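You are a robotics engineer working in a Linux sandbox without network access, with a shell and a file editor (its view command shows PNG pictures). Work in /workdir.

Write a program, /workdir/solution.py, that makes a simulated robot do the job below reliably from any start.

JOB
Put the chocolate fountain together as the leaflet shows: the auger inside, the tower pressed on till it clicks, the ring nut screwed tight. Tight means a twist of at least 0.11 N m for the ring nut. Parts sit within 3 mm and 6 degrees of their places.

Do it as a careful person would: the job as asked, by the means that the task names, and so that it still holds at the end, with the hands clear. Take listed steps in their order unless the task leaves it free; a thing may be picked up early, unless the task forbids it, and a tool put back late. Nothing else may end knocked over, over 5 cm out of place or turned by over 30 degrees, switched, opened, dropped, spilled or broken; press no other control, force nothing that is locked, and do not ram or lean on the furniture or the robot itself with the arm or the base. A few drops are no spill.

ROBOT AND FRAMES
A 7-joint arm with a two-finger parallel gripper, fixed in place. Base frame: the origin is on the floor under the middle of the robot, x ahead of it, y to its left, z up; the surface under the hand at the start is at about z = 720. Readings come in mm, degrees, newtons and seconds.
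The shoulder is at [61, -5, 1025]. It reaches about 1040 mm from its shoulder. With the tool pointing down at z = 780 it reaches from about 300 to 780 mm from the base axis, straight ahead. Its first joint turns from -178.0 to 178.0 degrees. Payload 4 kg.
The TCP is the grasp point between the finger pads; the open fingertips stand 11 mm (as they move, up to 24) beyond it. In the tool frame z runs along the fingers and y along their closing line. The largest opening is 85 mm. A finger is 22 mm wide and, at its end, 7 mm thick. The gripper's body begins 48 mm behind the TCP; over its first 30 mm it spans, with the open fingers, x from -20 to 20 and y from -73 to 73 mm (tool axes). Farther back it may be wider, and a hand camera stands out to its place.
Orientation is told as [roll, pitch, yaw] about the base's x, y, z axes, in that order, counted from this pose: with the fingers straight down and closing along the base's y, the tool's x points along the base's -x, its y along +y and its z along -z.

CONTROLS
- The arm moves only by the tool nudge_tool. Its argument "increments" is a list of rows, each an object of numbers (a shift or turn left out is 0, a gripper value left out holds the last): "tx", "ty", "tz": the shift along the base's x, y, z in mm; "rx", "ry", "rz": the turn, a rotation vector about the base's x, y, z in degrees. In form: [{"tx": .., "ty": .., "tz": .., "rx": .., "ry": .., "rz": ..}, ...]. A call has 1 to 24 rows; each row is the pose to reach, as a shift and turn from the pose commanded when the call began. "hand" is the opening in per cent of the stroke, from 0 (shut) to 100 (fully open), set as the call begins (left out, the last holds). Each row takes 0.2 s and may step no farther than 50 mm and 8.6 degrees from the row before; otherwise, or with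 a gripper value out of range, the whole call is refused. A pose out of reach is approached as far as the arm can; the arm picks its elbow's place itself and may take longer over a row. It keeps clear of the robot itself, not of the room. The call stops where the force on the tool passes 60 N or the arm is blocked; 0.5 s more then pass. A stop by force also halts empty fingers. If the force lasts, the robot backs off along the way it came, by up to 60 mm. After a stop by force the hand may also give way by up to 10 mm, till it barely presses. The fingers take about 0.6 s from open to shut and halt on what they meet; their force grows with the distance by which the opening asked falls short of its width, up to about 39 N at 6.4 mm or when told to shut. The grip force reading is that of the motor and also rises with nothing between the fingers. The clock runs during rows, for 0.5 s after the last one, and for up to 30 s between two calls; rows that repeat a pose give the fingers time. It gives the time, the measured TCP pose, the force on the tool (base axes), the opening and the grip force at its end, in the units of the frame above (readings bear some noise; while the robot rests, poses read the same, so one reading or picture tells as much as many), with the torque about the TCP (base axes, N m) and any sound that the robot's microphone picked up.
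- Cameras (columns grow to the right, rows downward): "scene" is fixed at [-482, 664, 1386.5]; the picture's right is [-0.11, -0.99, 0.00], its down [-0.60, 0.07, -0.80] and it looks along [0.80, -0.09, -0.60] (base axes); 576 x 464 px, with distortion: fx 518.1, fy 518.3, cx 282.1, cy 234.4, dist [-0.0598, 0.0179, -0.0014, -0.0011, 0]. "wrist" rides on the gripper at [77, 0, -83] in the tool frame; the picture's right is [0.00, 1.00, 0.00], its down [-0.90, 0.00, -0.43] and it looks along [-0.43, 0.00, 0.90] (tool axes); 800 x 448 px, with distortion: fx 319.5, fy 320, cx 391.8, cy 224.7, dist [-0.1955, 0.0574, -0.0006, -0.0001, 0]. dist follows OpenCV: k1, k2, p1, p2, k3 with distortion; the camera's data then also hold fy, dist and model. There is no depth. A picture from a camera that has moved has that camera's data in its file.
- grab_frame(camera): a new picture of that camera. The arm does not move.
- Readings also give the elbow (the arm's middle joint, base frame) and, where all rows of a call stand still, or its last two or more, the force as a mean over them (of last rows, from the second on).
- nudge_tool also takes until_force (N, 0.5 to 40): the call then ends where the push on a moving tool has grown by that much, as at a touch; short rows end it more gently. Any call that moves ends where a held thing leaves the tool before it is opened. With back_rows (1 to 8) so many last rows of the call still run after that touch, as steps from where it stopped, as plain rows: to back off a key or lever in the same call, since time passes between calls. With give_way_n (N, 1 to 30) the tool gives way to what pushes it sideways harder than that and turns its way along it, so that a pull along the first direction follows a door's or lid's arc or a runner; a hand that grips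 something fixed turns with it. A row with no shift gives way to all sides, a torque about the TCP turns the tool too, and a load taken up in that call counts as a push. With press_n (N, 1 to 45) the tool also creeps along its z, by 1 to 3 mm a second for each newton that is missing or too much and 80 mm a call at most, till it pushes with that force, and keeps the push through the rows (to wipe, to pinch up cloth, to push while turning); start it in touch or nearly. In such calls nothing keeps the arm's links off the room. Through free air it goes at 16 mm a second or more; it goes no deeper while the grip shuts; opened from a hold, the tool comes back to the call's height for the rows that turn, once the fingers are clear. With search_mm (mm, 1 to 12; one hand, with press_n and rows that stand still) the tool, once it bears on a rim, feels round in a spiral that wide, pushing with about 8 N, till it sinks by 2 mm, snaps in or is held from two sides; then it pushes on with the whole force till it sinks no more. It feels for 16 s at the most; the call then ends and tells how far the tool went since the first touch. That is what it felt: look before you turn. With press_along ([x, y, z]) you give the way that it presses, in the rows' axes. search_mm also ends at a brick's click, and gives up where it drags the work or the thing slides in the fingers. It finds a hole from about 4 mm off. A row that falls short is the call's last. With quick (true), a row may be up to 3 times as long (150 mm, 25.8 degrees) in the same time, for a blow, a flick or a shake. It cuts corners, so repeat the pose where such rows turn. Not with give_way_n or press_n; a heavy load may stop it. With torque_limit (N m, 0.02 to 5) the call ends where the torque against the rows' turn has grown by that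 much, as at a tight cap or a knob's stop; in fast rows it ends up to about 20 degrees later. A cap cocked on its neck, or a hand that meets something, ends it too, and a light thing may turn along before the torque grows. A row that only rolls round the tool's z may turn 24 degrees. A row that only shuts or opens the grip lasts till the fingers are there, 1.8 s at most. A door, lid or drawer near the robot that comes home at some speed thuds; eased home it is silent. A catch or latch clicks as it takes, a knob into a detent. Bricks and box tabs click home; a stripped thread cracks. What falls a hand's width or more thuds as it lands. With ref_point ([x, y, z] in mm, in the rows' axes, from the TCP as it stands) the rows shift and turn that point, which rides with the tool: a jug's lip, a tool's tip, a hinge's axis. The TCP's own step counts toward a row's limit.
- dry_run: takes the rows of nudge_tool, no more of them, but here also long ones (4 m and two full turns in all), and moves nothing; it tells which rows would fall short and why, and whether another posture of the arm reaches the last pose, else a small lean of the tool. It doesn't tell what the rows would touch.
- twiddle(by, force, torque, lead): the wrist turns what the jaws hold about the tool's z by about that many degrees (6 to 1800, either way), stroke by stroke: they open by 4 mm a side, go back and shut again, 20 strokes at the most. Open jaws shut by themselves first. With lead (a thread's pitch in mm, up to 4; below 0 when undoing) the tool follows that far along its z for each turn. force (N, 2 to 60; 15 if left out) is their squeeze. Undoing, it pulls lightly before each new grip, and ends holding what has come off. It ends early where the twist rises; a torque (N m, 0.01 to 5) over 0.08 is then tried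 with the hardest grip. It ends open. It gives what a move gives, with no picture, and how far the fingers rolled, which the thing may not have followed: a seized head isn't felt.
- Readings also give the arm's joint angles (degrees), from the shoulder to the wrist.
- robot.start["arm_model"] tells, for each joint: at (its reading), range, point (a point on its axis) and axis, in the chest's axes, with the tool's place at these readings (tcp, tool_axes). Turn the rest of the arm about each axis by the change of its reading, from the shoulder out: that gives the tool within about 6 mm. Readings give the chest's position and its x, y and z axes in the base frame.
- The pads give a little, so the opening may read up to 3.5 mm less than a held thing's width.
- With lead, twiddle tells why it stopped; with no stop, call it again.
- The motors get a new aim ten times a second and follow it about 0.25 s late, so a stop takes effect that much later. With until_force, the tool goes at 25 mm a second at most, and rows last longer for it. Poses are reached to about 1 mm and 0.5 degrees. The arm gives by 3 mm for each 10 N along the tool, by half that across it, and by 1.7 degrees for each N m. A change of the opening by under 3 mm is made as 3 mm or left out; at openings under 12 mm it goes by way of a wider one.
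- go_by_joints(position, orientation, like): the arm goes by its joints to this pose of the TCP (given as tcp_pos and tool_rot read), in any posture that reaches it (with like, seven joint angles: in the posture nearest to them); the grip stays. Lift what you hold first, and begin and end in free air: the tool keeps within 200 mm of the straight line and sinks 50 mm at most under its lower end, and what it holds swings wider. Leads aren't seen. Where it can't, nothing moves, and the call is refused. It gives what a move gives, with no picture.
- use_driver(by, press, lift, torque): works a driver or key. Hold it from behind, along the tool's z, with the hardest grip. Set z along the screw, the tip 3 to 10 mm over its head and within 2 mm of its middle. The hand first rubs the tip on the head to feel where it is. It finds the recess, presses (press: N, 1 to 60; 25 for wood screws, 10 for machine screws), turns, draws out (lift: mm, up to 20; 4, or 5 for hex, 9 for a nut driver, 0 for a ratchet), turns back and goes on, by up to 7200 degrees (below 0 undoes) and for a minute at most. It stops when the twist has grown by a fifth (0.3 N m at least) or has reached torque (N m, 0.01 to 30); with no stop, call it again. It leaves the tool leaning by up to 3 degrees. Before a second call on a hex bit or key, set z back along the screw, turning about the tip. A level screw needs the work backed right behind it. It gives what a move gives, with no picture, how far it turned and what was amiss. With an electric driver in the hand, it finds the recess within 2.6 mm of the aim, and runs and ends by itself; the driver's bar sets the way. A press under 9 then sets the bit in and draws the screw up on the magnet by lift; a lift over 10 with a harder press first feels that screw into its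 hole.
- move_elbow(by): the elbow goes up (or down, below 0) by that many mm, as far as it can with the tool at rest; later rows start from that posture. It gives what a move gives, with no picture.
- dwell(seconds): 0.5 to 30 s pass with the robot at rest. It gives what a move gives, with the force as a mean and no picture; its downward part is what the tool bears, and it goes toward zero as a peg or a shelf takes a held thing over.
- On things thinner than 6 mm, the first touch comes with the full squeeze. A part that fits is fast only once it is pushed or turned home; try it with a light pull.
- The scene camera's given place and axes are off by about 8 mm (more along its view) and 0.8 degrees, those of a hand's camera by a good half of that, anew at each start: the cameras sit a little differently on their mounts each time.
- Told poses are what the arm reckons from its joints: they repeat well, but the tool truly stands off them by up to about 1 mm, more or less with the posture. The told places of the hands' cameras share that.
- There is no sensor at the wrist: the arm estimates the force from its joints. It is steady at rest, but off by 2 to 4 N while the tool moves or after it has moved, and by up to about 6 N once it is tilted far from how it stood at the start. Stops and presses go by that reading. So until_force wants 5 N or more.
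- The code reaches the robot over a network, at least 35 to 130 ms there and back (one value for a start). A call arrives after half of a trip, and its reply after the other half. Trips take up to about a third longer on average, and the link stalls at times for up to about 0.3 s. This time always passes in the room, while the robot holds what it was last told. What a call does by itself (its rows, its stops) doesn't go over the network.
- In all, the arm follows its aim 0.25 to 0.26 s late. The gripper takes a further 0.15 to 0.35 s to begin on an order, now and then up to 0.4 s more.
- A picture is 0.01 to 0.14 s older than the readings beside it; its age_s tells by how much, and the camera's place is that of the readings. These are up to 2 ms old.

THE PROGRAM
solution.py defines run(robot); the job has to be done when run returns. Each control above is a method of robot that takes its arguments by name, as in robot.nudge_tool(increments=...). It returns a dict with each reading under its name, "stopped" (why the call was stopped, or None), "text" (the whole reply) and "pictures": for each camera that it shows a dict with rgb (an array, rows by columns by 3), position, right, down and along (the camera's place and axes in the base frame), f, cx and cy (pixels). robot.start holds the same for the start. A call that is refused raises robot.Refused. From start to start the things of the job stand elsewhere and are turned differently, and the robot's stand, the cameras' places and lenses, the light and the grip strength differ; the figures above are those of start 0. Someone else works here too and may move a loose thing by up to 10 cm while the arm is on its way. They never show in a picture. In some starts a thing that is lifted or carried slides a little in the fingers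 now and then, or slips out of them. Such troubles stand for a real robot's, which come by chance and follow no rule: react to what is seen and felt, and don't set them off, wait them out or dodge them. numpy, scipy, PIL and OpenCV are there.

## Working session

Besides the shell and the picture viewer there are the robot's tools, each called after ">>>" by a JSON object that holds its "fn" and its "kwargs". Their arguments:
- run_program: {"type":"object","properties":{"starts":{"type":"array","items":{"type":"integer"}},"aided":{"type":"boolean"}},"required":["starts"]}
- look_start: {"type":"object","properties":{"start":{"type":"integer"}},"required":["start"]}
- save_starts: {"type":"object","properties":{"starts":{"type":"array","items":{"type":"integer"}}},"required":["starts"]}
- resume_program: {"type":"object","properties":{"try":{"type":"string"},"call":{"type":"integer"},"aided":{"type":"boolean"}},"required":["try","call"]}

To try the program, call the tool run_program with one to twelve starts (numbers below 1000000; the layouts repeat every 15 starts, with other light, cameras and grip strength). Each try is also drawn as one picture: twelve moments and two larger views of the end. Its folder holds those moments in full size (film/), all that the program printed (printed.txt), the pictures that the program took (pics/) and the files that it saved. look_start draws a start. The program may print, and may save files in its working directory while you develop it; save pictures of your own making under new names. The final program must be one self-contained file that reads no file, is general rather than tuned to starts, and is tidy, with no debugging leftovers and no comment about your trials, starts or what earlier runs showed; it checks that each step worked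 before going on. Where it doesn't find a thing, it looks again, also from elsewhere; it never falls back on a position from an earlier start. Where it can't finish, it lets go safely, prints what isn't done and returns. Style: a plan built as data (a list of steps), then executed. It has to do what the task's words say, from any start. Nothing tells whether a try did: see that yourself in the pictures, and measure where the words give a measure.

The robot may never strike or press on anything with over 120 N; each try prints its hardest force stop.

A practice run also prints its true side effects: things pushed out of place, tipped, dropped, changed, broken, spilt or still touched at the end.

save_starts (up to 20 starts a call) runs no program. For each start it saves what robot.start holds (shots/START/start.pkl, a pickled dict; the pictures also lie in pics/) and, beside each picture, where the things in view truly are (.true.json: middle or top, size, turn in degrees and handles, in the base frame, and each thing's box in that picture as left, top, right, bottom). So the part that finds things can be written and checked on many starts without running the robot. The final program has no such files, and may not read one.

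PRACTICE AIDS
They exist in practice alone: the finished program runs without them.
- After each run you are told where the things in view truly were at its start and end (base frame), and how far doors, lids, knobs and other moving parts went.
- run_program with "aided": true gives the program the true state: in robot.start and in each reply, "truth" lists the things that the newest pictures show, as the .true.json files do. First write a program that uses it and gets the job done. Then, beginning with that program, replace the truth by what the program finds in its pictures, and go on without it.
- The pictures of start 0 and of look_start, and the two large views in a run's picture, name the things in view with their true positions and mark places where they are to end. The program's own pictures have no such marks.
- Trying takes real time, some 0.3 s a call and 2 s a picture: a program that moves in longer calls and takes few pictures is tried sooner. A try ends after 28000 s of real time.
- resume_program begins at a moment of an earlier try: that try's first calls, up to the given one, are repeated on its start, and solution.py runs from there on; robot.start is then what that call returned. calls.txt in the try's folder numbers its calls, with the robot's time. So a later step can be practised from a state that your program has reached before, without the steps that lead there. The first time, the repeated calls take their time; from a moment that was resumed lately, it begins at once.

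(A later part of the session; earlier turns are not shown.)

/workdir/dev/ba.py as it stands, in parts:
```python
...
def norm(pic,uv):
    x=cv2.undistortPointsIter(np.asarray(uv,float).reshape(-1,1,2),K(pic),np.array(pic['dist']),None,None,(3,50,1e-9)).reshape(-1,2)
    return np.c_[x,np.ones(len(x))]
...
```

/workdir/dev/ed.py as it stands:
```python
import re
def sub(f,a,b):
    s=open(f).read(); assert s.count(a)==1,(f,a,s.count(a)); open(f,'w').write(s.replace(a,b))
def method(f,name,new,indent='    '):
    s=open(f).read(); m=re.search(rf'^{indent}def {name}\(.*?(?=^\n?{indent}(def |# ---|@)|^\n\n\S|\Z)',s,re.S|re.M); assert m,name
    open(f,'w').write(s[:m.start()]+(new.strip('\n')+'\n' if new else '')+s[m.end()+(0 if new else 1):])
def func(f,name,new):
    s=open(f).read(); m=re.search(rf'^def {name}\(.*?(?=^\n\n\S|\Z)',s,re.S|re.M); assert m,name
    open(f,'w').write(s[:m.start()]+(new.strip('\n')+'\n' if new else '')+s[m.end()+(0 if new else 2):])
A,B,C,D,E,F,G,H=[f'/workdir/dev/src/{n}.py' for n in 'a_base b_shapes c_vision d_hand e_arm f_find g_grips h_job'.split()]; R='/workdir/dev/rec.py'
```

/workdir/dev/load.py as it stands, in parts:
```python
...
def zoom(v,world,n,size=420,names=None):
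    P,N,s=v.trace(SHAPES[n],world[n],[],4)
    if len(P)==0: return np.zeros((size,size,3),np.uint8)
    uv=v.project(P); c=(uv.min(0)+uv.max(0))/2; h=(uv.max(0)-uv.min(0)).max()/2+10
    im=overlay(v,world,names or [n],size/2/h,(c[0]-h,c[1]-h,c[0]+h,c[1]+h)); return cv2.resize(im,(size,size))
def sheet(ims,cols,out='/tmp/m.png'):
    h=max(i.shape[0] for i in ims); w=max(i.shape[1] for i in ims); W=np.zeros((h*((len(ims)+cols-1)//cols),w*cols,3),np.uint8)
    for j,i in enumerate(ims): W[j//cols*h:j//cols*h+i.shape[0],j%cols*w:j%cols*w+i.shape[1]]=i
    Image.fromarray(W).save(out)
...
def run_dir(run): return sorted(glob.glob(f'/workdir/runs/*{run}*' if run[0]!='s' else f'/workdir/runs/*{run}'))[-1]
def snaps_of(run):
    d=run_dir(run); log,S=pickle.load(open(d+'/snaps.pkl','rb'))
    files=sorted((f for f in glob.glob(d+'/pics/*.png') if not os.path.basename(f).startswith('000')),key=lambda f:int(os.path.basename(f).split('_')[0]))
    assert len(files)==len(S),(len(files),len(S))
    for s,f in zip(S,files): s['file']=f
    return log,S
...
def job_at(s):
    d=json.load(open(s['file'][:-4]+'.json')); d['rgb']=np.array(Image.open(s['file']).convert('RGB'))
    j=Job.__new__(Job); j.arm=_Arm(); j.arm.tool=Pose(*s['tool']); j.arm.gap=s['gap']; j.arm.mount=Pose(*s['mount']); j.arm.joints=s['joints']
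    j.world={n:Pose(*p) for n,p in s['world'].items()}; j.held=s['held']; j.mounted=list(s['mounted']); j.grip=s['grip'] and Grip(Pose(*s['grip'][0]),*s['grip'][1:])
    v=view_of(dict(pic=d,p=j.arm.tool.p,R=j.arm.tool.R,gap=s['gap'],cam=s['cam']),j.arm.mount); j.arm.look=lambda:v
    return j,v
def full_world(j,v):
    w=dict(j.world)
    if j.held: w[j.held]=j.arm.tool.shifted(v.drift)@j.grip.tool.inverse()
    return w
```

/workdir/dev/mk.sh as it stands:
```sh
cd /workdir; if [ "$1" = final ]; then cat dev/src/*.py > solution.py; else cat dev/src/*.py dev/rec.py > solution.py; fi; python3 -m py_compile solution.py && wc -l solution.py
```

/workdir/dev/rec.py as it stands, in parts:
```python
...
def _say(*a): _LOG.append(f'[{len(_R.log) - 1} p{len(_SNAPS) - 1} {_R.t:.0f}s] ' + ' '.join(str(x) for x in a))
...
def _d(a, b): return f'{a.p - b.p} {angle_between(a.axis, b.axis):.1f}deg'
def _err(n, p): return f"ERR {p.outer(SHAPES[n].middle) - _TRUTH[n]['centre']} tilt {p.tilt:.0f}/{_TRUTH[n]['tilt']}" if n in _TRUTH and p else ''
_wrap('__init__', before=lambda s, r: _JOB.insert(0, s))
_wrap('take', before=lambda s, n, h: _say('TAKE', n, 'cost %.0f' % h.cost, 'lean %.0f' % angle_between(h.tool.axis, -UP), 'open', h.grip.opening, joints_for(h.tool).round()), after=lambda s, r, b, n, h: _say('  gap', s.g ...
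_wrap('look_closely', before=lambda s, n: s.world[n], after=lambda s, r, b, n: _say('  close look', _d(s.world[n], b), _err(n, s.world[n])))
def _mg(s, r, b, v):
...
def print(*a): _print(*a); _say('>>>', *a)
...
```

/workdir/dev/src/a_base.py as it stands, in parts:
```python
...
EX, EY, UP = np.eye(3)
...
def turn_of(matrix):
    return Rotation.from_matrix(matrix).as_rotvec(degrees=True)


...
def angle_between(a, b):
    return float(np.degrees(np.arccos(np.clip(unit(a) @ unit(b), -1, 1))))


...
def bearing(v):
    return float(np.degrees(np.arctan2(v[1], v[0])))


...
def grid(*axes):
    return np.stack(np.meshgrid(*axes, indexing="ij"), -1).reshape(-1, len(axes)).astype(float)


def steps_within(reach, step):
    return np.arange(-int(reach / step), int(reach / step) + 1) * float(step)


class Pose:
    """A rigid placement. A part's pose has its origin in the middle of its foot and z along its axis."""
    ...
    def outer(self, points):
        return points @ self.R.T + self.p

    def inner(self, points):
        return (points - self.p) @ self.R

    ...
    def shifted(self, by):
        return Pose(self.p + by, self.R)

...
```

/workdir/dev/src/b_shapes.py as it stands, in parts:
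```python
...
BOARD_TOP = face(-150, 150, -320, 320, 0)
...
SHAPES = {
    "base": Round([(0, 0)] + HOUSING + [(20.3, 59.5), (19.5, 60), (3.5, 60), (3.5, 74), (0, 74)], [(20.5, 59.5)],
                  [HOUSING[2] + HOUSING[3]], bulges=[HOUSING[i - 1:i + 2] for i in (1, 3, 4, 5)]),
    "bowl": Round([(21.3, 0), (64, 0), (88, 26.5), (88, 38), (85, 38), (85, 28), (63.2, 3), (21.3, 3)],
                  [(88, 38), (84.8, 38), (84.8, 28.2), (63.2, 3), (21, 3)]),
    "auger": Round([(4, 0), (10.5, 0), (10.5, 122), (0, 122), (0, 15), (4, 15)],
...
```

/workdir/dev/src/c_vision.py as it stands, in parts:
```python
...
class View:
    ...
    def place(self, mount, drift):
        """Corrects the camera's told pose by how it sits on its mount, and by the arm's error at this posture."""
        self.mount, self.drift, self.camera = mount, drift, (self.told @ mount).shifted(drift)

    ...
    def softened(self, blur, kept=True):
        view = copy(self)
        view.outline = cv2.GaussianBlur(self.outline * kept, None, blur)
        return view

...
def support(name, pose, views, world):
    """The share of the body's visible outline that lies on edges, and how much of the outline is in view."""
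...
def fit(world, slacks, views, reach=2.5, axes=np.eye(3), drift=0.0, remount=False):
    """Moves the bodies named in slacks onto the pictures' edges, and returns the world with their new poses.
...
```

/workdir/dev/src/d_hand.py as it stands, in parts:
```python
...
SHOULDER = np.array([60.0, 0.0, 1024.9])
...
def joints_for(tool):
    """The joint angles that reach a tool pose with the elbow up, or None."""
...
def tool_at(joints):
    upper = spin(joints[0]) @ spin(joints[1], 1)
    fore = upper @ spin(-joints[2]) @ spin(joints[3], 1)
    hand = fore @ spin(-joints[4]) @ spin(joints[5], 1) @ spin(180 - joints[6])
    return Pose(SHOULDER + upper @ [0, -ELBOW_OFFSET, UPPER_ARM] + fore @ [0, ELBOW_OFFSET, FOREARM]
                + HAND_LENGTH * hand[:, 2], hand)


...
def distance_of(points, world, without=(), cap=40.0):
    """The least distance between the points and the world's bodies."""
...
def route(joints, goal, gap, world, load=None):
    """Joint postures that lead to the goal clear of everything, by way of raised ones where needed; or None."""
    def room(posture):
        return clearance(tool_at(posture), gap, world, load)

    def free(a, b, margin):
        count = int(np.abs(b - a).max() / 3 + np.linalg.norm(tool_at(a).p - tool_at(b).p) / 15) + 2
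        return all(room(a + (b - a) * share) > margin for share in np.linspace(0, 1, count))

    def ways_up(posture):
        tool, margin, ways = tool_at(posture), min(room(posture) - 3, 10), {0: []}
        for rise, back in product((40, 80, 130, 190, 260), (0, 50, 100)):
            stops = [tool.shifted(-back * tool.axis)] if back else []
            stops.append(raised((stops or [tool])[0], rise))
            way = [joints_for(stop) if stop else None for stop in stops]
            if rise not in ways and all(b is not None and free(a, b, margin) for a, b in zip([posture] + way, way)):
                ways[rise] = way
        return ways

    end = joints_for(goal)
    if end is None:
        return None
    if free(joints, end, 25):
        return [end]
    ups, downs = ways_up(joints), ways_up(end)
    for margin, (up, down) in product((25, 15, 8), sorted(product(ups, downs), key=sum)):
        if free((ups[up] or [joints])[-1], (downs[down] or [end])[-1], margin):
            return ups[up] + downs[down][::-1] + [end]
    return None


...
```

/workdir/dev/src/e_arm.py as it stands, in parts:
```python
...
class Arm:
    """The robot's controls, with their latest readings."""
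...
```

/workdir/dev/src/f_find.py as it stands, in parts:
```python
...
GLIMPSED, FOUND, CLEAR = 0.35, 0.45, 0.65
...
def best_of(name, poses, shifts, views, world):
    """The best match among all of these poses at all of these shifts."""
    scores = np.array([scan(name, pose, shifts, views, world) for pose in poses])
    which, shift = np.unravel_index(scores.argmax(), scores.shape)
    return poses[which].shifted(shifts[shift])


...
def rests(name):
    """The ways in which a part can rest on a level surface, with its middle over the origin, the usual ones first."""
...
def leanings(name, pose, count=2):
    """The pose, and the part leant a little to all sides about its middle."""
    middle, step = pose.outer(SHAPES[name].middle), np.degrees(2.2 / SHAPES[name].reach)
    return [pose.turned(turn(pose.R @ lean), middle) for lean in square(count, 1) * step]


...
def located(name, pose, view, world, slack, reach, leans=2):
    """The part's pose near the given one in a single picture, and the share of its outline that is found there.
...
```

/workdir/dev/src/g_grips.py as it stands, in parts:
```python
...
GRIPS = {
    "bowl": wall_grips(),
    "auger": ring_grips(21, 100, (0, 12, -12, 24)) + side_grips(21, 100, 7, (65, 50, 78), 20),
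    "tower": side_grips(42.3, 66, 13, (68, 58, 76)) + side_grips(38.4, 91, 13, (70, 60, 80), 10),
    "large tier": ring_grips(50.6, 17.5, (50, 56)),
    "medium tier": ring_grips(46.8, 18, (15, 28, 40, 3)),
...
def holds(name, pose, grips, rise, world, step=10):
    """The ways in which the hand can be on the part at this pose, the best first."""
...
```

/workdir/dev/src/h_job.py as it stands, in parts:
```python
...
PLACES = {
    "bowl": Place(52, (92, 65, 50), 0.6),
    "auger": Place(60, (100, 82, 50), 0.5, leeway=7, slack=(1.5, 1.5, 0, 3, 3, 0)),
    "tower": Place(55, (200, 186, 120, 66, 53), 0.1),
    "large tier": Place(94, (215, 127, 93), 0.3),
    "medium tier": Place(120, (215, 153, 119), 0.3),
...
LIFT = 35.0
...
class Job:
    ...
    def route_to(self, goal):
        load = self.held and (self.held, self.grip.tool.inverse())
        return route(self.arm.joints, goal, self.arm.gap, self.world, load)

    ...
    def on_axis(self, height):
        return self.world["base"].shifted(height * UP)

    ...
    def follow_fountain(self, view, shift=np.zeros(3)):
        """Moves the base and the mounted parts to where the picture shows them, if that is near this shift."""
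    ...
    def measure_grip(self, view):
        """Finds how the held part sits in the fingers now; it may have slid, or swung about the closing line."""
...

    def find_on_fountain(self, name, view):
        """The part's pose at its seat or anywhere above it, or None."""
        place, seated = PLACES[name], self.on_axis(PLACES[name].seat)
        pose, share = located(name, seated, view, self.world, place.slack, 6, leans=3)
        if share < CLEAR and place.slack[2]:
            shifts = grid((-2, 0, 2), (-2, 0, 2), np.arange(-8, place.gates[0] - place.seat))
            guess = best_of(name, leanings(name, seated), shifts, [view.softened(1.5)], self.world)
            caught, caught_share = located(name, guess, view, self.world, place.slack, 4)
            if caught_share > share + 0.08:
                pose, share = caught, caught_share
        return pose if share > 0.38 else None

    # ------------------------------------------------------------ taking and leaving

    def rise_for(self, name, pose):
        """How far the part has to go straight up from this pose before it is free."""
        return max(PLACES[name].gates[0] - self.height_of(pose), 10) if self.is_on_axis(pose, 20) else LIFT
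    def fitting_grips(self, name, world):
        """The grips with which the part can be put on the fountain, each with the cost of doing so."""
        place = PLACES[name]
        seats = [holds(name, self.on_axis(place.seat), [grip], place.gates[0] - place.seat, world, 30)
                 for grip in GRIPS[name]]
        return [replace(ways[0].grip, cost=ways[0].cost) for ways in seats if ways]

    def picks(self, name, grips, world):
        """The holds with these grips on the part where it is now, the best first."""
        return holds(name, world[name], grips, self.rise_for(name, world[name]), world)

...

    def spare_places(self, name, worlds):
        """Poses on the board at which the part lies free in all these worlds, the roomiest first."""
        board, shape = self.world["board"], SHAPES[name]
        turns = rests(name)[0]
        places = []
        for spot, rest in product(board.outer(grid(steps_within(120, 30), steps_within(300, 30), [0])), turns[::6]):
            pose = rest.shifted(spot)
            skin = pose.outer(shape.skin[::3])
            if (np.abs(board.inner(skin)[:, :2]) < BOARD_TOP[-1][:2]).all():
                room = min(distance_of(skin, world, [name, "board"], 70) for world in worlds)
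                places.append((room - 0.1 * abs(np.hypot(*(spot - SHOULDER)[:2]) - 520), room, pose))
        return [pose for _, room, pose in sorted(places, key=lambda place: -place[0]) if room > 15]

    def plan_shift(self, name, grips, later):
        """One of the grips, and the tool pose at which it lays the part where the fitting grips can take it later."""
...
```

View /tmp/m.png

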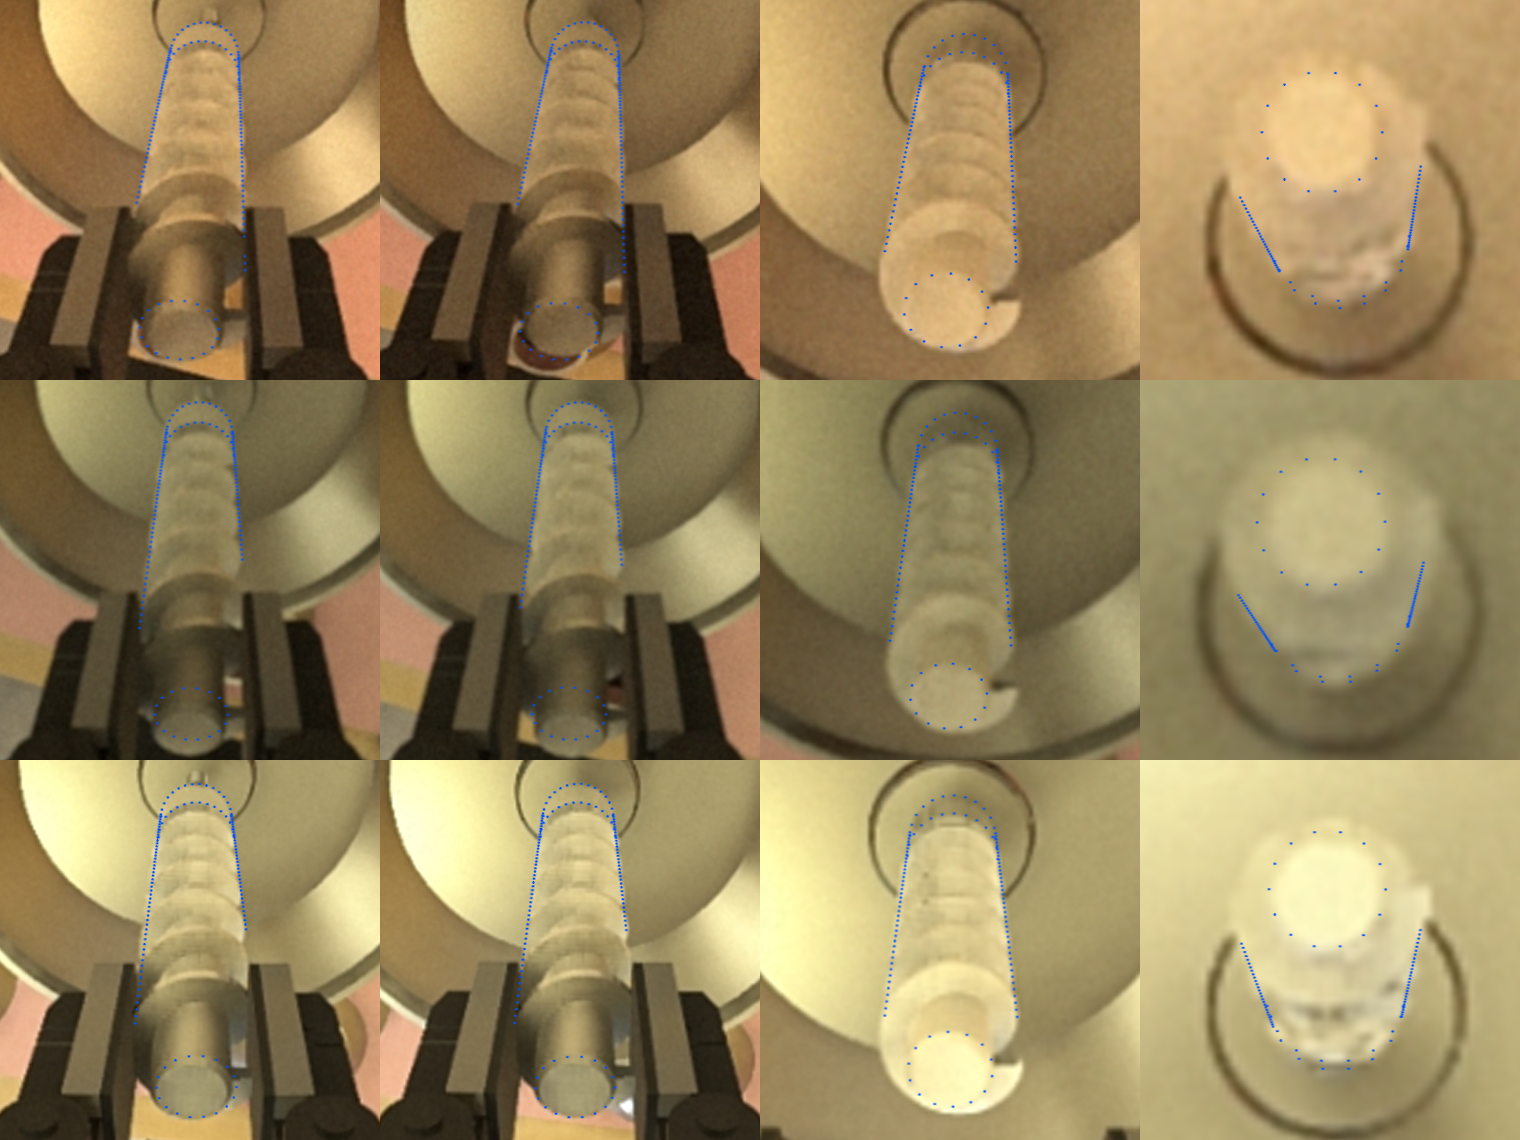

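```bash
cd /workdir; export OMP_NUM_THREADS=1 OPENBLAS_NUM_THREADS=1; cat > /tmp/t.py <<'EOF'
exec(open('/workdir/dev/load.py').read())
import re
for run in sorted(glob.glob('/workdir/runs/027_*')+glob.glob('/workdir/runs/04[23]_*')):
    run=run.split('/')[-1]; log,S=snaps_of(run); T=open(run_dir(run)+'/log.txt').read(); out=[]
    for what,dk in (('bowl',0),('bowl',1),('auger',0),('auger',1)):
        k=int(re.search(rf'p(\d+) \d+s\]\s+SEAT {what}',T).group(1))+dk
        j,v=job_at(S[k]); j.mounted=['bowl']; j.world['bowl']=j.on_axis(52); j.world.pop('auger',None); j.follow_fountain(v)
        p,s=located('auger',j.on_axis(60),v,j.world,PLACES['auger'].slack,6,leans=3)
        p2=fit({**j.world,'auger':j.on_axis(60)},{'auger':(.5,.5,0,.5,.5,0)},[v])['auger']
        out.append('%.2f/%.2f'%(s,support('auger',p2,[v],j.world)[0]))
    print(run,out)
EOF
python3 /tmp/t.py; grep -v -E "grip|lower" runs/043_start48/log.txt | tail -16 | head -9| cut -c1-200; grep -E "TAKE|>>>|SEARCH|PUT" runs/043_start50/log.txt | head -12 | cut -c1-200
```

```text
027_start30 ['0.23/0.08', '0.39/0.02', '0.72/0.72', '0.77/0.77']
027_start32 ['0.22/0.03', '0.44/0.01', '0.59/0.58', '0.68/0.66']
027_start33 ['0.20/0.07', '0.84/0.01', '0.79/0.64', '0.59/0.38']
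027_start34 ['0.17/0.05', '0.46/0.01', '0.61/0.61', '0.74/0.70']
027_start35 ['0.19/0.06', '0.44/0.01', '0.70/0.68', '0.72/0.61']
027_start36 ['0.13/0.04', '0.40/0.02', '0.45/0.44', '0.54/0.39']
042_start45 ['0.23/0.09', '0.45/0.01', '0.76/0.76', '0.57/0.55']
042_start47 ['0.19/0.04', '0.61/0.01', '0.54/0.49', '0.75/0.61']
042_start48 ['0.11/0.03', '0.46/0.01', '0.73/0.73', '0.64/0.61']
042_start51 ['0.21/0.07', '0.42/0.02', '0.57/0.57', '0.66/0.58']
043_start47 ['0.19/0.04', '0.79/0.01', '0.53/0.53', '0.47/0.42']
043_start48 ['0.13/0.03', '0.46/0.01', '0.72/0.73', '0.64/0.59']
043_start49 ['0.15/0.04', '0.69/0.01', '0.35/0.35', '0.55/0.31']
043_start50 ['0.15/0.06', '0.26/0.04', '0.35/0.35', '0.60/0.45']
043_start52 ['0.15/0.06', '0.37/0.03', '0.47/0.47', '0.46/0.34']
043_start53 ['0.18/0.07', '0.63/0.02', '0.64/0.59', '0.50/0.41']
[91 p18 174s] nudge_tool heard None | stopped in row 15: TOUCH [287.0, 668.7, 913.4] [-1.2, -0.4, 1.9] 20.3 
[95 p19 178s]   SEAT auger ('[-0.3  0.2  0. ] 0.3deg', '0.72') ERR [0.5 2.4 0.5] tilt 0/0 ERR [0.7 2.  0.5] tilt 0/0
[98 p20 183s] TAKE tower cost 39 lean 19 open 64.3 [ 60.  71.   0.  41.  20.  67. -55.]
[103 p21 195s]   close look [-1.  -0.   0.7] 0.5deg ERR [-0.6  0.8  0.7] tilt 95/94
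[112 p22 207s]   gap 42.1
[112 p22 207s] >>> press the tower on over the auger: there is no room for the tower
[113 p22 211s] >>> press the tower on over the auger: there is no room for the tower
[114 p22 214s] >>> press the tower on over the auger: there is no room for the tower
[115 p22 218s] >>> press the tower on over the auger: there is no room for the tower
[53 p15 150s] SEARCHED {'tower': False}
[82 p24 244s] SEARCHED {'tower': False}
[82 p24 244s] TAKE bowl cost 24 lean 25 open 30 [ 52.  70.   0.  42.  25.  75. -21.]
[129 p33 320s] SEARCHED {'tower': ([555.0, -118.0, 749.0], 94)}
[129 p33 320s] TAKE auger cost 0 lean 0 open 37 [ 2. 44.  0. 78.  0. 58. -2.]
[164 p38 376s] >>> stand the auger on the shaft: the auger is not on the fountain
[194 p47 439s] SEARCHED {'auger': False}
[194 p47 439s] >>> stand the auger on the shaft: the auger is not to be seen
[224 p56 512s] SEARCHED {'auger': False}
[224 p56 512s] >>> stand the auger on the shaft: the auger is not to be seen
[254 p65 582s] SEARCHED {'auger': False}
[254 p65 582s] >>> stand the auger on the shaft: the auger is not to be seen
```

```bash
cd /workdir; export OMP_NUM_THREADS=1 OPENBLAS_NUM_THREADS=1; grep -A4 "TAKE tower" runs/043_start48/log.txt | cut -c1-200; cat > /tmp/t.py <<'EOF'
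exec(open('/workdir/dev/load.py').read())
log,S=snaps_of('043_start48'); j,v=job_at(S[22]); g0=j.grip; j.measure_grip(v)
print(j.grip.tool.p, turn_of(j.grip.tool.R), g0.tool.p)
ims=[zoom(v,full_world(j,v),'tower',500)]
for g in [j.grip,g0]+GRIPS['tower']:
    ways=holds('tower',j.on_axis(55),[g],145,j.world); print(round(angle_between(g.tool.axis,-UP)),g.width,[(round(w.cost),joints_for(w.tool).round().astype(int).tolist()) for w in ways[:2]],len(ways))
print([ (round(h.cost),round(angle_between(h.grip.tool.axis,-UP))) for h in j.picks('tower',j.fitting_grips('tower',j.world),{**j.world,'tower':Pose(*S[21]['world']['tower'])})])
log,S=snaps_of('043_start50'); w={n:Pose(*p) for n,p in S[34]['world'].items()}
for k in (1,4,9):
    j,v=job_at(S[k]); v.place(Pose(*S[34]['mount']),np.zeros(3)); print(k,support('tower',w['tower'],[v],w), S[k]['truth'].get('tower',{}).get('centre')); ims.append(zoom(v,w,'tower',500))
sheet(ims,4)
EOF
python3 /tmp/t.py
```

```text
[98 p20 183s] TAKE tower cost 39 lean 19 open 64.3 [ 60.  71.   0.  41.  20.  67. -55.]
[103 p21 195s]   close look [-1.  -0.   0.7] 0.5deg ERR [-0.6  0.8  0.7] tilt 95/94
[112 p22 207s]   grip [-0.4 -0.2  0. ] 0.4deg sup 0.77 at [ 147.1 -119.4   62.7] tilt 94.2 ERR [0.1 1.  1.9] tilt 94/94
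[112 p22 207s]   gap 42.1
[112 p22 207s] >>> press the tower on over the auger: there is no room for the tower
[-7.98  1.   63.65] [ 97.13 -11.29 138.48] [-8.17  0.98 63.22]
110 42.1 [] 0
110 42.1 [] 0
68 42.3 [(2, [69, 54, 0, 113, 7, -55, -2]), (2, [76, 54, 0, 112, -12, -55, 3])] 14
68 42.3 [(8, [69, 54, 0, 113, 7, -55, -2]), (8, [76, 54, 0, 112, -12, -55, 3])] 14
58 42.3 [(8, [93, 74, 0, 39, 57, 85, -114]), (8, [49, 72, 0, 44, -59, 81, 115])] 14
58 42.3 [(14, [93, 74, 0, 39, 57, 85, -114]), (14, [49, 72, 0, 44, -59, 81, 115])] 14
76 42.3 [(4, [68, 60, 0, 114, 7, -69, -1]), (4, [76, 60, 0, 113, -11, -69, 1])] 15
76 42.3 [(10, [68, 60, 0, 114, 7, -69, -1]), (10, [76, 60, 0, 113, -11, -69, 1])] 15
70 38.4 [(16, [68, 52, 0, 114, 8, -56, -2]), (16, [76, 52, 0, 114, -12, -56, 3])] 14
70 38.4 [(22, [68, 52, 0, 114, 8, -56, -2]), (22, [76, 52, 0, 114, -12, -56, 3])] 14
60 38.4 [(22, [94, 73, 0, 38, 59, 87, -113]), (22, [48, 71, 0, 44, -60, 83, 115])] 14
60 38.4 [(28, [94, 73, 0, 38, 59, 87, -113]), (28, [48, 71, 0, 44, -60, 83, 115])] 14
80 38.4 [(18, [68, 59, 0, 115, 7, -74, -1]), (19, [76, 59, 0, 114, -11, -74, 1])] 16
80 38.4 [(24, [68, 59, 0, 115, 7, -74, -1]), (25, [76, 59, 0, 114, -11, -74, 1])] 16
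[]
1 (np.float64(0.4081020881833996), np.float64(0.943127962085308)) [556.0, -118.0, 748.0]
4 (np.float64(0.3778693109942837), np.float64(1.0)) [556.0, -118.0, 748.0]
9 (np.float64(0.509759742941393), np.float64(0.847953216374269)) [556.0, -118.0, 748.0]
```

View /tmp/m.png

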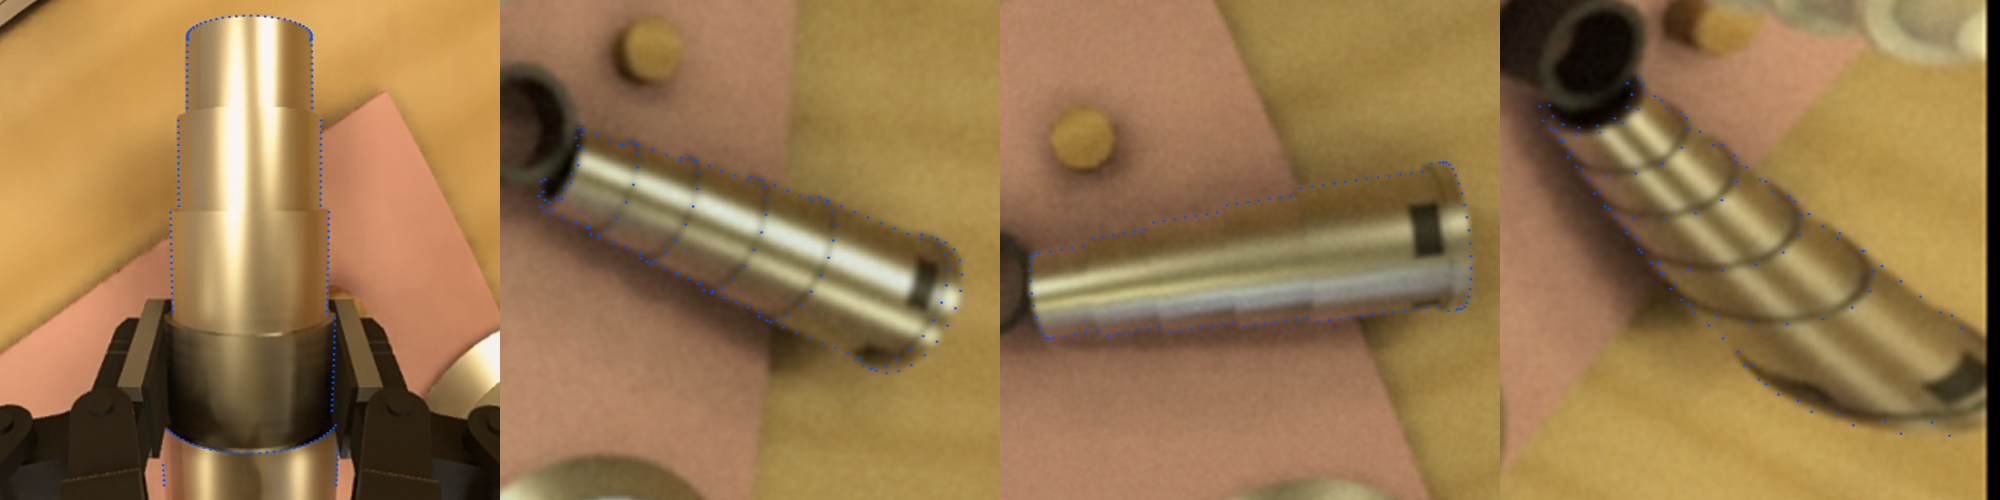

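```bash
cd /workdir; export OMP_NUM_THREADS=1 OPENBLAS_NUM_THREADS=1; cat > /tmp/t.py <<'EOF'
exec(open('/workdir/dev/load.py').read())
log,S=snaps_of('043_start48'); j,v=job_at(S[22]); j.measure_grip(v)
t=time.time(); P=j.spare_places('tower',(j.world,j.world)); print(len(P),time.time()-t)
fit_=j.fitting_grips('tower',j.world); print(len(fit_))
for pose in P[:40]:
    a=holds('tower',pose,[j.grip],LIFT,j.world); b=holds('tower',pose,fit_,LIFT,j.world)
    m=pose.outer(SHAPES['tower'].middle)
    print(m.round(),round(np.hypot(*(m-SHOULDER)[:2])),round(bearing(pose.axis)),len(a),len(b))
EOF
python3 /tmp/t.py
```

```text
138 0.35879039764404297
12
[107. 829. 748.] 830 -30 0 0
[107. 829. 748.] 830 150 0 0
[149. 829. 748.] 833 0 0 0
[149. 829. 748.] 833 180 0 0
[128. 807. 748.] 810 -30 0 0
[149. 829. 748.] 833 -30 0 0
[128. 850. 748.] 853 0 0 0
[128. 850. 748.] 853 30 0 0
[128. 850. 748.] 853 150 0 0
[128. 850. 748.] 853 180 0 0
[128. 850. 748.] 853 -150 0 0
[128. 850. 748.] 853 -60 0 2
[128. 850. 748.] 853 -30 0 0
[170. 850. 748.] 857 150 0 0
[170. 850. 748.] 857 -60 0 0
[170. 850. 748.] 857 -30 0 0
[149. 829. 748.] 833 -150 0 2
[149. 829. 748.] 833 -60 0 0
[128. 850. 748.] 853 120 0 0
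[107. 871. 748.] 872 30 0 0
[107. 871. 748.] 872 60 0 0
[107. 871. 748.] 872 -150 0 0
[107. 871. 748.] 872 -120 0 6
[149. 871. 748.] 876 120 0 0
[149. 871. 748.] 876 150 0 0
[149. 871. 748.] 876 -60 0 0
[149. 871. 748.] 876 -30 0 0
[170. 807. 748.] 815 0 0 0
[128. 807. 748.] 810 150 0 0
[128. 850. 748.] 853 -120 0 8
[170. 850. 748.] 857 120 0 0
[149. 829. 748.] 833 150 0 0
[107. 829. 748.] 830 180 0 0
[149. 829. 748.] 833 30 0 0
[128. 850. 748.] 853 60 0 0
[128. 850. 748.] 853 -90 0 6
[128. 807. 748.] 810 180 0 0
[128. 850. 748.] 853 90 0 0
[107. 829. 748.] 830 0 0 0
[149. 829. 748.] 833 120 0 0
```

```bash
cd /workdir; export OMP_NUM_THREADS=1 OPENBLAS_NUM_THREADS=1; cat > /tmp/t.py <<'EOF'
exec(open('/workdir/dev/load.py').read())
log,S=snaps_of('043_start48'); j,v=job_at(S[22]); j.measure_grip(v)
board=j.world['board']; shape=SHAPES['tower']; fit_=j.fitting_grips('tower',j.world); t=time.time()
for spot,rest in product(board.outer(grid(steps_within(140,20),steps_within(320,20),[0])),rests('tower')[0][::3]):
    pose=rest.shifted(spot); skin=pose.outer(shape.skin[::3]); over=(np.abs(board.inner(skin)[:,:2])-[150,320]).max(0)
    if over[0]>10 or over[1]>50: continue
    room=distance_of(skin,j.world,['tower','board'],70)
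    if room<8 or np.hypot(*(spot-SHOULDER)[:2])>790: continue
    a=holds('tower',pose,[j.grip],LIFT,j.world); b=a and holds('tower',pose,fit_[::2],LIFT,j.world)
    if b: print(board.inner(spot).round(),round(bearing(pose.axis)),over.round(),round(room),round(a[0].cost-j.grip.cost),round(b[0].cost))
print(time.time()-t)
print({n:board.inner(p.p).round() for n,p in j.world.items()})
EOF
python3 /tmp/t.py | tail -50
```

```text
[-120. -280.   -0.] -60 [ 2. 34.] 12 25 29
[-120. -280.   -0.] -45 [-5. 34.] 13 14 23
[-120.  -20.    0.] -60 [   2. -226.] 10 7 5
[-120.    0.   -0.] 150 [   4. -243.] 13 10 3
[-100. -240.   -0.] -75 [-2. -9.] 12 18 32
[-100.  -40.   -0.] -15 [   8. -210.] 16 6 39
[-100.  -20.    0.] -30 [  -7. -226.] 16 34 45
[ -80. -220.   -0.] 60 [  7. -57.] 9 17 16
[ -80. -220.   -0.] 75 [  6. -42.] 12 36 21
[ -80. -220.   -0.] -90 [ -9. -38.] 12 14 30
[ -80. -220.   -0.] -75 [-22. -29.] 10 9 22
[ -80. -200.    0.] 60 [  7. -77.] 8 48 17
[ -80. -200.    0.] 90 [ -1. -51.] 16 25 23
[ -80. -200.    0.] 105 [-12. -44.] 13 21 16
[-80. -80.  -0.] -15 [ -12. -170.] 10 35 40
[ -60. -180.   -0.] -75 [-42. -69.] 12 42 27
[ -40. -140.   -0.] -75 [ -62. -109.] 14 37 51
[ -40. -140.   -0.] -60 [ -78. -106.] 18 34 34
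[ -40. -140.   -0.] -45 [ -85. -106.] 17 11 20
[-20. 180.   0.] 165 [-80. -70.] 16 44 41
[ 120. -280.    0.] 120 [ 2. 37.] 12 35 50
[ 120. -220.    0.] -45 [ -5. -26.] 8 5 4
[ 120. -200.   -0.] -45 [ -5. -46.] 10 5 4
[ 120. -180.    0.] -45 [ -5. -66.] 8 6 18
4.716404914855957
{'base': array([45., -0.,  1.]), 'board': array([0., 0., 0.]), 'pin': array([  90., -150.,   -0.]), 'peg': array([  85., -255.,   -0.]), 'leaflet': array([238., -36.,  -6.]), 'large tier': array([ -29., -298.,    1.]), 'medium tier': array([-85., 120.,   0.]), 'small tier': array([-120., -140.,    1.]), 'crown': array([-117.,  250.,    1.]), 'ring nut': array([  16., -168.,    1.]), 'bowl': array([45., -0., 53.]), 'auger': array([45., -0., 61.])}
```

View /workdir/runs/043_start48/pics/000_scene.png

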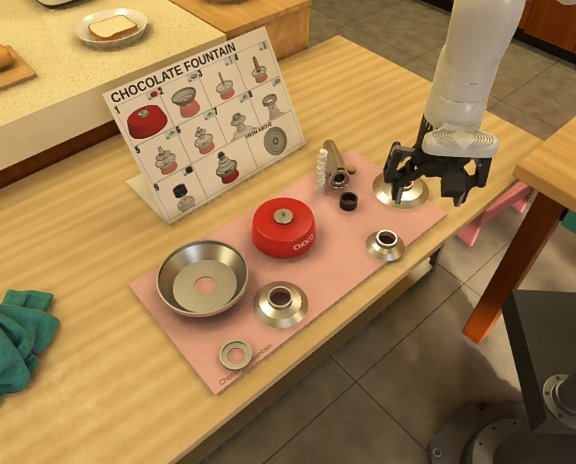

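```bash
cd /workdir; export OMP_NUM_THREADS=1 OPENBLAS_NUM_THREADS=1; cat > /tmp/t.py <<'EOF'
exec(open('/workdir/dev/load.py').read())
# carry paths of the recorded runs: TCP heights of each go_by_joints while a part is held
for run in ('043_start47','043_start52','043_start53','042_start45'):
    log,S=snaps_of(run); print(run)
    for a,b in zip(S,S[1:]):
        if a['held'] and b['held']:
            g=[(kw,r) for n,kw,r in log[a['i']:b['i']] if n=='go_by_joints' and not isinstance(r,str)]
            if g: 
                base=a['world']['base'][0]
                print('  ',a['held'],[(round(np.hypot(*(np.array(p)-base)[:2])),round(p[2]-base[2])) for p in [a['tool'][0]]+[r['tcp_pos'] for kw,r in g]])
EOF
python3 /tmp/t.py
```

```text
043_start47
   bowl [(289, 76), (89, 211), (91, 130)]
   auger [(157, 159), (159, 239), (3, 264), (3, 224)]
   tower [(197, 66), (198, 195), (9, 398), (8, 267)]
   large tier [(313, 75), (236, 153), (153, 277), (119, 445), (10, 255)]
   medium tier [(179, 76), (178, 157), (91, 263), (3, 385), (3, 256)]
   small tier [(164, 77), (164, 208), (78, 261), (2, 337), (3, 257)]
   crown [(388, 52), (2, 281), (1, 240)]
   ring nut [(379, 60), (3, 289), (2, 249)]
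043_start52
   bowl [(281, 76), (88, 212), (89, 131)]
   auger [(157, 158), (157, 238), (1, 264), (1, 223)]
   tower [(231, 60), (165, 174), (9, 349), (8, 268)]
   large tier [(275, 74), (276, 205), (123, 242), (16, 444), (10, 254)]
   medium tier [(176, 76), (174, 157), (3, 385), (4, 256)]
   medium tier [(5, 193), (4, 255)]
   small tier [(176, 78), (175, 159), (74, 261), (4, 387), (4, 258)]
   crown [(381, 56), (2, 281), (2, 240)]
   ring nut [(168, 66), (167, 197), (1, 290), (0, 249)]
043_start53
   bowl [(258, 76), (258, 117), (89, 171), (89, 131)]
   auger [(157, 159), (159, 239), (1, 265), (1, 224)]
   tower [(245, 68), (246, 329), (272, 146), (271, 66)]
   tower [(239, 67), (238, 107), (10, 401), (9, 270)]
   large tier [(284, 74), (284, 156), (10, 335), (10, 255)]
   medium tier [(179, 76), (178, 157), (91, 265), (2, 387), (3, 257)]
   small tier [(178, 77), (178, 207), (88, 259), (3, 336), (4, 257)]
   crown [(373, 55), (188, 172), (1, 280), (2, 240)]
   ring nut [(197, 64), (2, 329), (2, 249)]
042_start45
   bowl [(255, 75), (90, 210), (89, 131)]
   auger [(157, 161), (158, 241), (1, 265), (2, 226)]
   tower [(296, 66), (8, 350), (8, 269)]
```

```bash
cd /workdir; export OMP_NUM_THREADS=1 OPENBLAS_NUM_THREADS=1; cat > /tmp/p.py <<'EOF'
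exec(open('/workdir/dev/ed.py').read())
sub(D,'''    """Joint postures that lead to the goal clear of everything, by way of raised ones where needed; or None."""''',
'''    """Joint postures that lead to the goal clear of everything, by way of raised ones where needed; or None.

    A load is kept low, most of all at the goal.
    """''')
sub(D,"product((40, 80, 130, 190, 260), (0, 50, 100))","product((15, 40, 80, 130, 190, 260), (0, 50, 100))")
sub(D,'''    for margin, (up, down) in product((25, 15, 8), sorted(product(ups, downs), key=sum)):
''','''    rises = sorted(product(ups, downs), key=lambda pair: pair[0] + pair[1] * (3 if load else 1))
    for margin, (up, down) in product((12, 8) if load else (25, 15, 8), rises):
''')
method(H,'spare_places','''
    def spare_places(self, name, worlds):
        """Poses on the board at which the part lies free in all these worlds, the roomiest and nearest first."""
        board, places = self.world["board"], []
        for spot, rest in product(board.outer(grid(steps_within(120, 20), steps_within(300, 20), [0])), rests(name)[0][::3]):
            pose = rest.shifted(spot)
            skin = pose.outer(SHAPES[name].skin[::3])
            if (np.abs(board.inner(skin)[:, :2]) < np.add(BOARD_TOP[-1][:2], (0, 15))).all():
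                room = min(distance_of(skin, world, [name, "board"]) for world in worlds)
                places.append((room - 0.15 * abs(np.hypot(*(spot - SHOULDER)[:2]) - 520), room, pose))
        return [pose for _, room, pose in sorted(places, key=lambda place: -place[0]) if room > 8]
''')
method(H,'find_on_fountain','''
    def find_on_fountain(self, name, view):
        """The part's pose at its seat or anywhere above it, or None. The pale auger is sought at its seat alone."""
        place, seated = PLACES[name], self.on_axis(PLACES[name].seat)
        if name == "auger":
            pose = fit({**self.world, name: seated}, {name: (0.5, 0.5, 0, 0.5, 0.5, 0)}, [view])[name]
            return pose if support(name, pose, [view], self.world)[0] > 0.2 else None
        pose, share = located(name, seated, view, self.world, place.slack, 6, leans=3)
        if share < CLEAR:
            shifts = grid((-2, 0, 2), (-2, 0, 2), np.arange(-8, place.gates[0] - place.seat))
            guess = best_of(name, leanings(name, seated), shifts, [view.softened(1.5)], self.world)
            caught, caught_share = located(name, guess, view, self.world, place.slack, 4)
            if caught_share > share + 0.08:
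                pose, share = caught, caught_share
        return pose if share > 0.38 else None
''')
sub(R,"def _err(n, p)","def _sh(n, s): return '%.2f' % support(n, s.world[n], [_V[0]], s.world)[0]\n_V = [None]; _look = Arm.look\ndef _lk(s): _V[0] = _look(s); return _V[0]\nArm.look = _lk\ndef _err(n, p)")
sub(R,"_say('  close look', _d(s.world[n], b),","_say('  close look', _sh(n, s), _d(s.world[n], b),")
EOF
python3 /tmp/p.py && sh dev/mk.sh; cat > /tmp/t.py <<'EOF'
exec(open('/workdir/dev/load.py').read())
for run in ('043_start47','043_start52'):
    log,S=snaps_of(run); print(run)
    for a,b in zip(S,S[1:]):
        if a['held'] and b['held'] and np.linalg.norm((a['tool'][0]-b['tool'][0])[:2])>50:
            j,v=job_at(a); t=time.time(); r=j.route_to(Pose(*b['tool'])); base=a['world']['base'][0]
            print('  ',a['held'],[(round(np.hypot(*(p-base)[:2])),round(p[2]-base[2])) for p in [a['tool'][0]]+[tool_at(q).p for q in r]],'%.1f'%(time.time()-t))
log,S=snaps_of('043_start48'); j,v=job_at(S[22]); j.measure_grip(v); t=time.time(); h=j.plan_shift('tower',[j.grip],j.world); print(h.cost,j.world['board'].inner(h.tool.p),time.time()-t)
EOF
python3 /tmp/t.py
```

```text
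1644 solution.py
043_start47
   bowl [(289, 76), (288, 91), (91, 145), (91, 130)] 0.2
   auger [(157, 159), (159, 239), (3, 224)] 0.2
   tower [(197, 66), (198, 326), (8, 283), (8, 268)] 0.4
   large tier [(313, 75), (314, 265), (10, 335), (10, 255)] 2.1
   medium tier [(179, 76), (177, 266), (3, 271), (3, 256)] 0.5
   small tier [(164, 77), (164, 268), (3, 272), (3, 257)] 0.5
   crown [(388, 52), (388, 92), (1, 255), (1, 240)] 0.4
   ring nut [(379, 60), (2, 264), (2, 249)] 0.3
043_start52
   bowl [(281, 76), (280, 116), (89, 132)] 0.2
   auger [(157, 158), (158, 238), (1, 224)] 0.2
   tower [(231, 60), (8, 308), (8, 268)] 0.6
   large tier [(275, 74), (276, 334), (10, 294), (10, 254)] 0.6
   medium tier [(176, 76), (175, 266), (3, 256)] 0.3
   small tier [(176, 78), (176, 268), (4, 272), (4, 257)] 0.6
   crown [(381, 56), (380, 96), (2, 256), (2, 241)] 0.5
   ring nut [(168, 66), (168, 197), (0, 265), (0, 250)] 0.3
14.729720018938943 [ -77.16 -211.5    30.25] 2.7020182609558105
```

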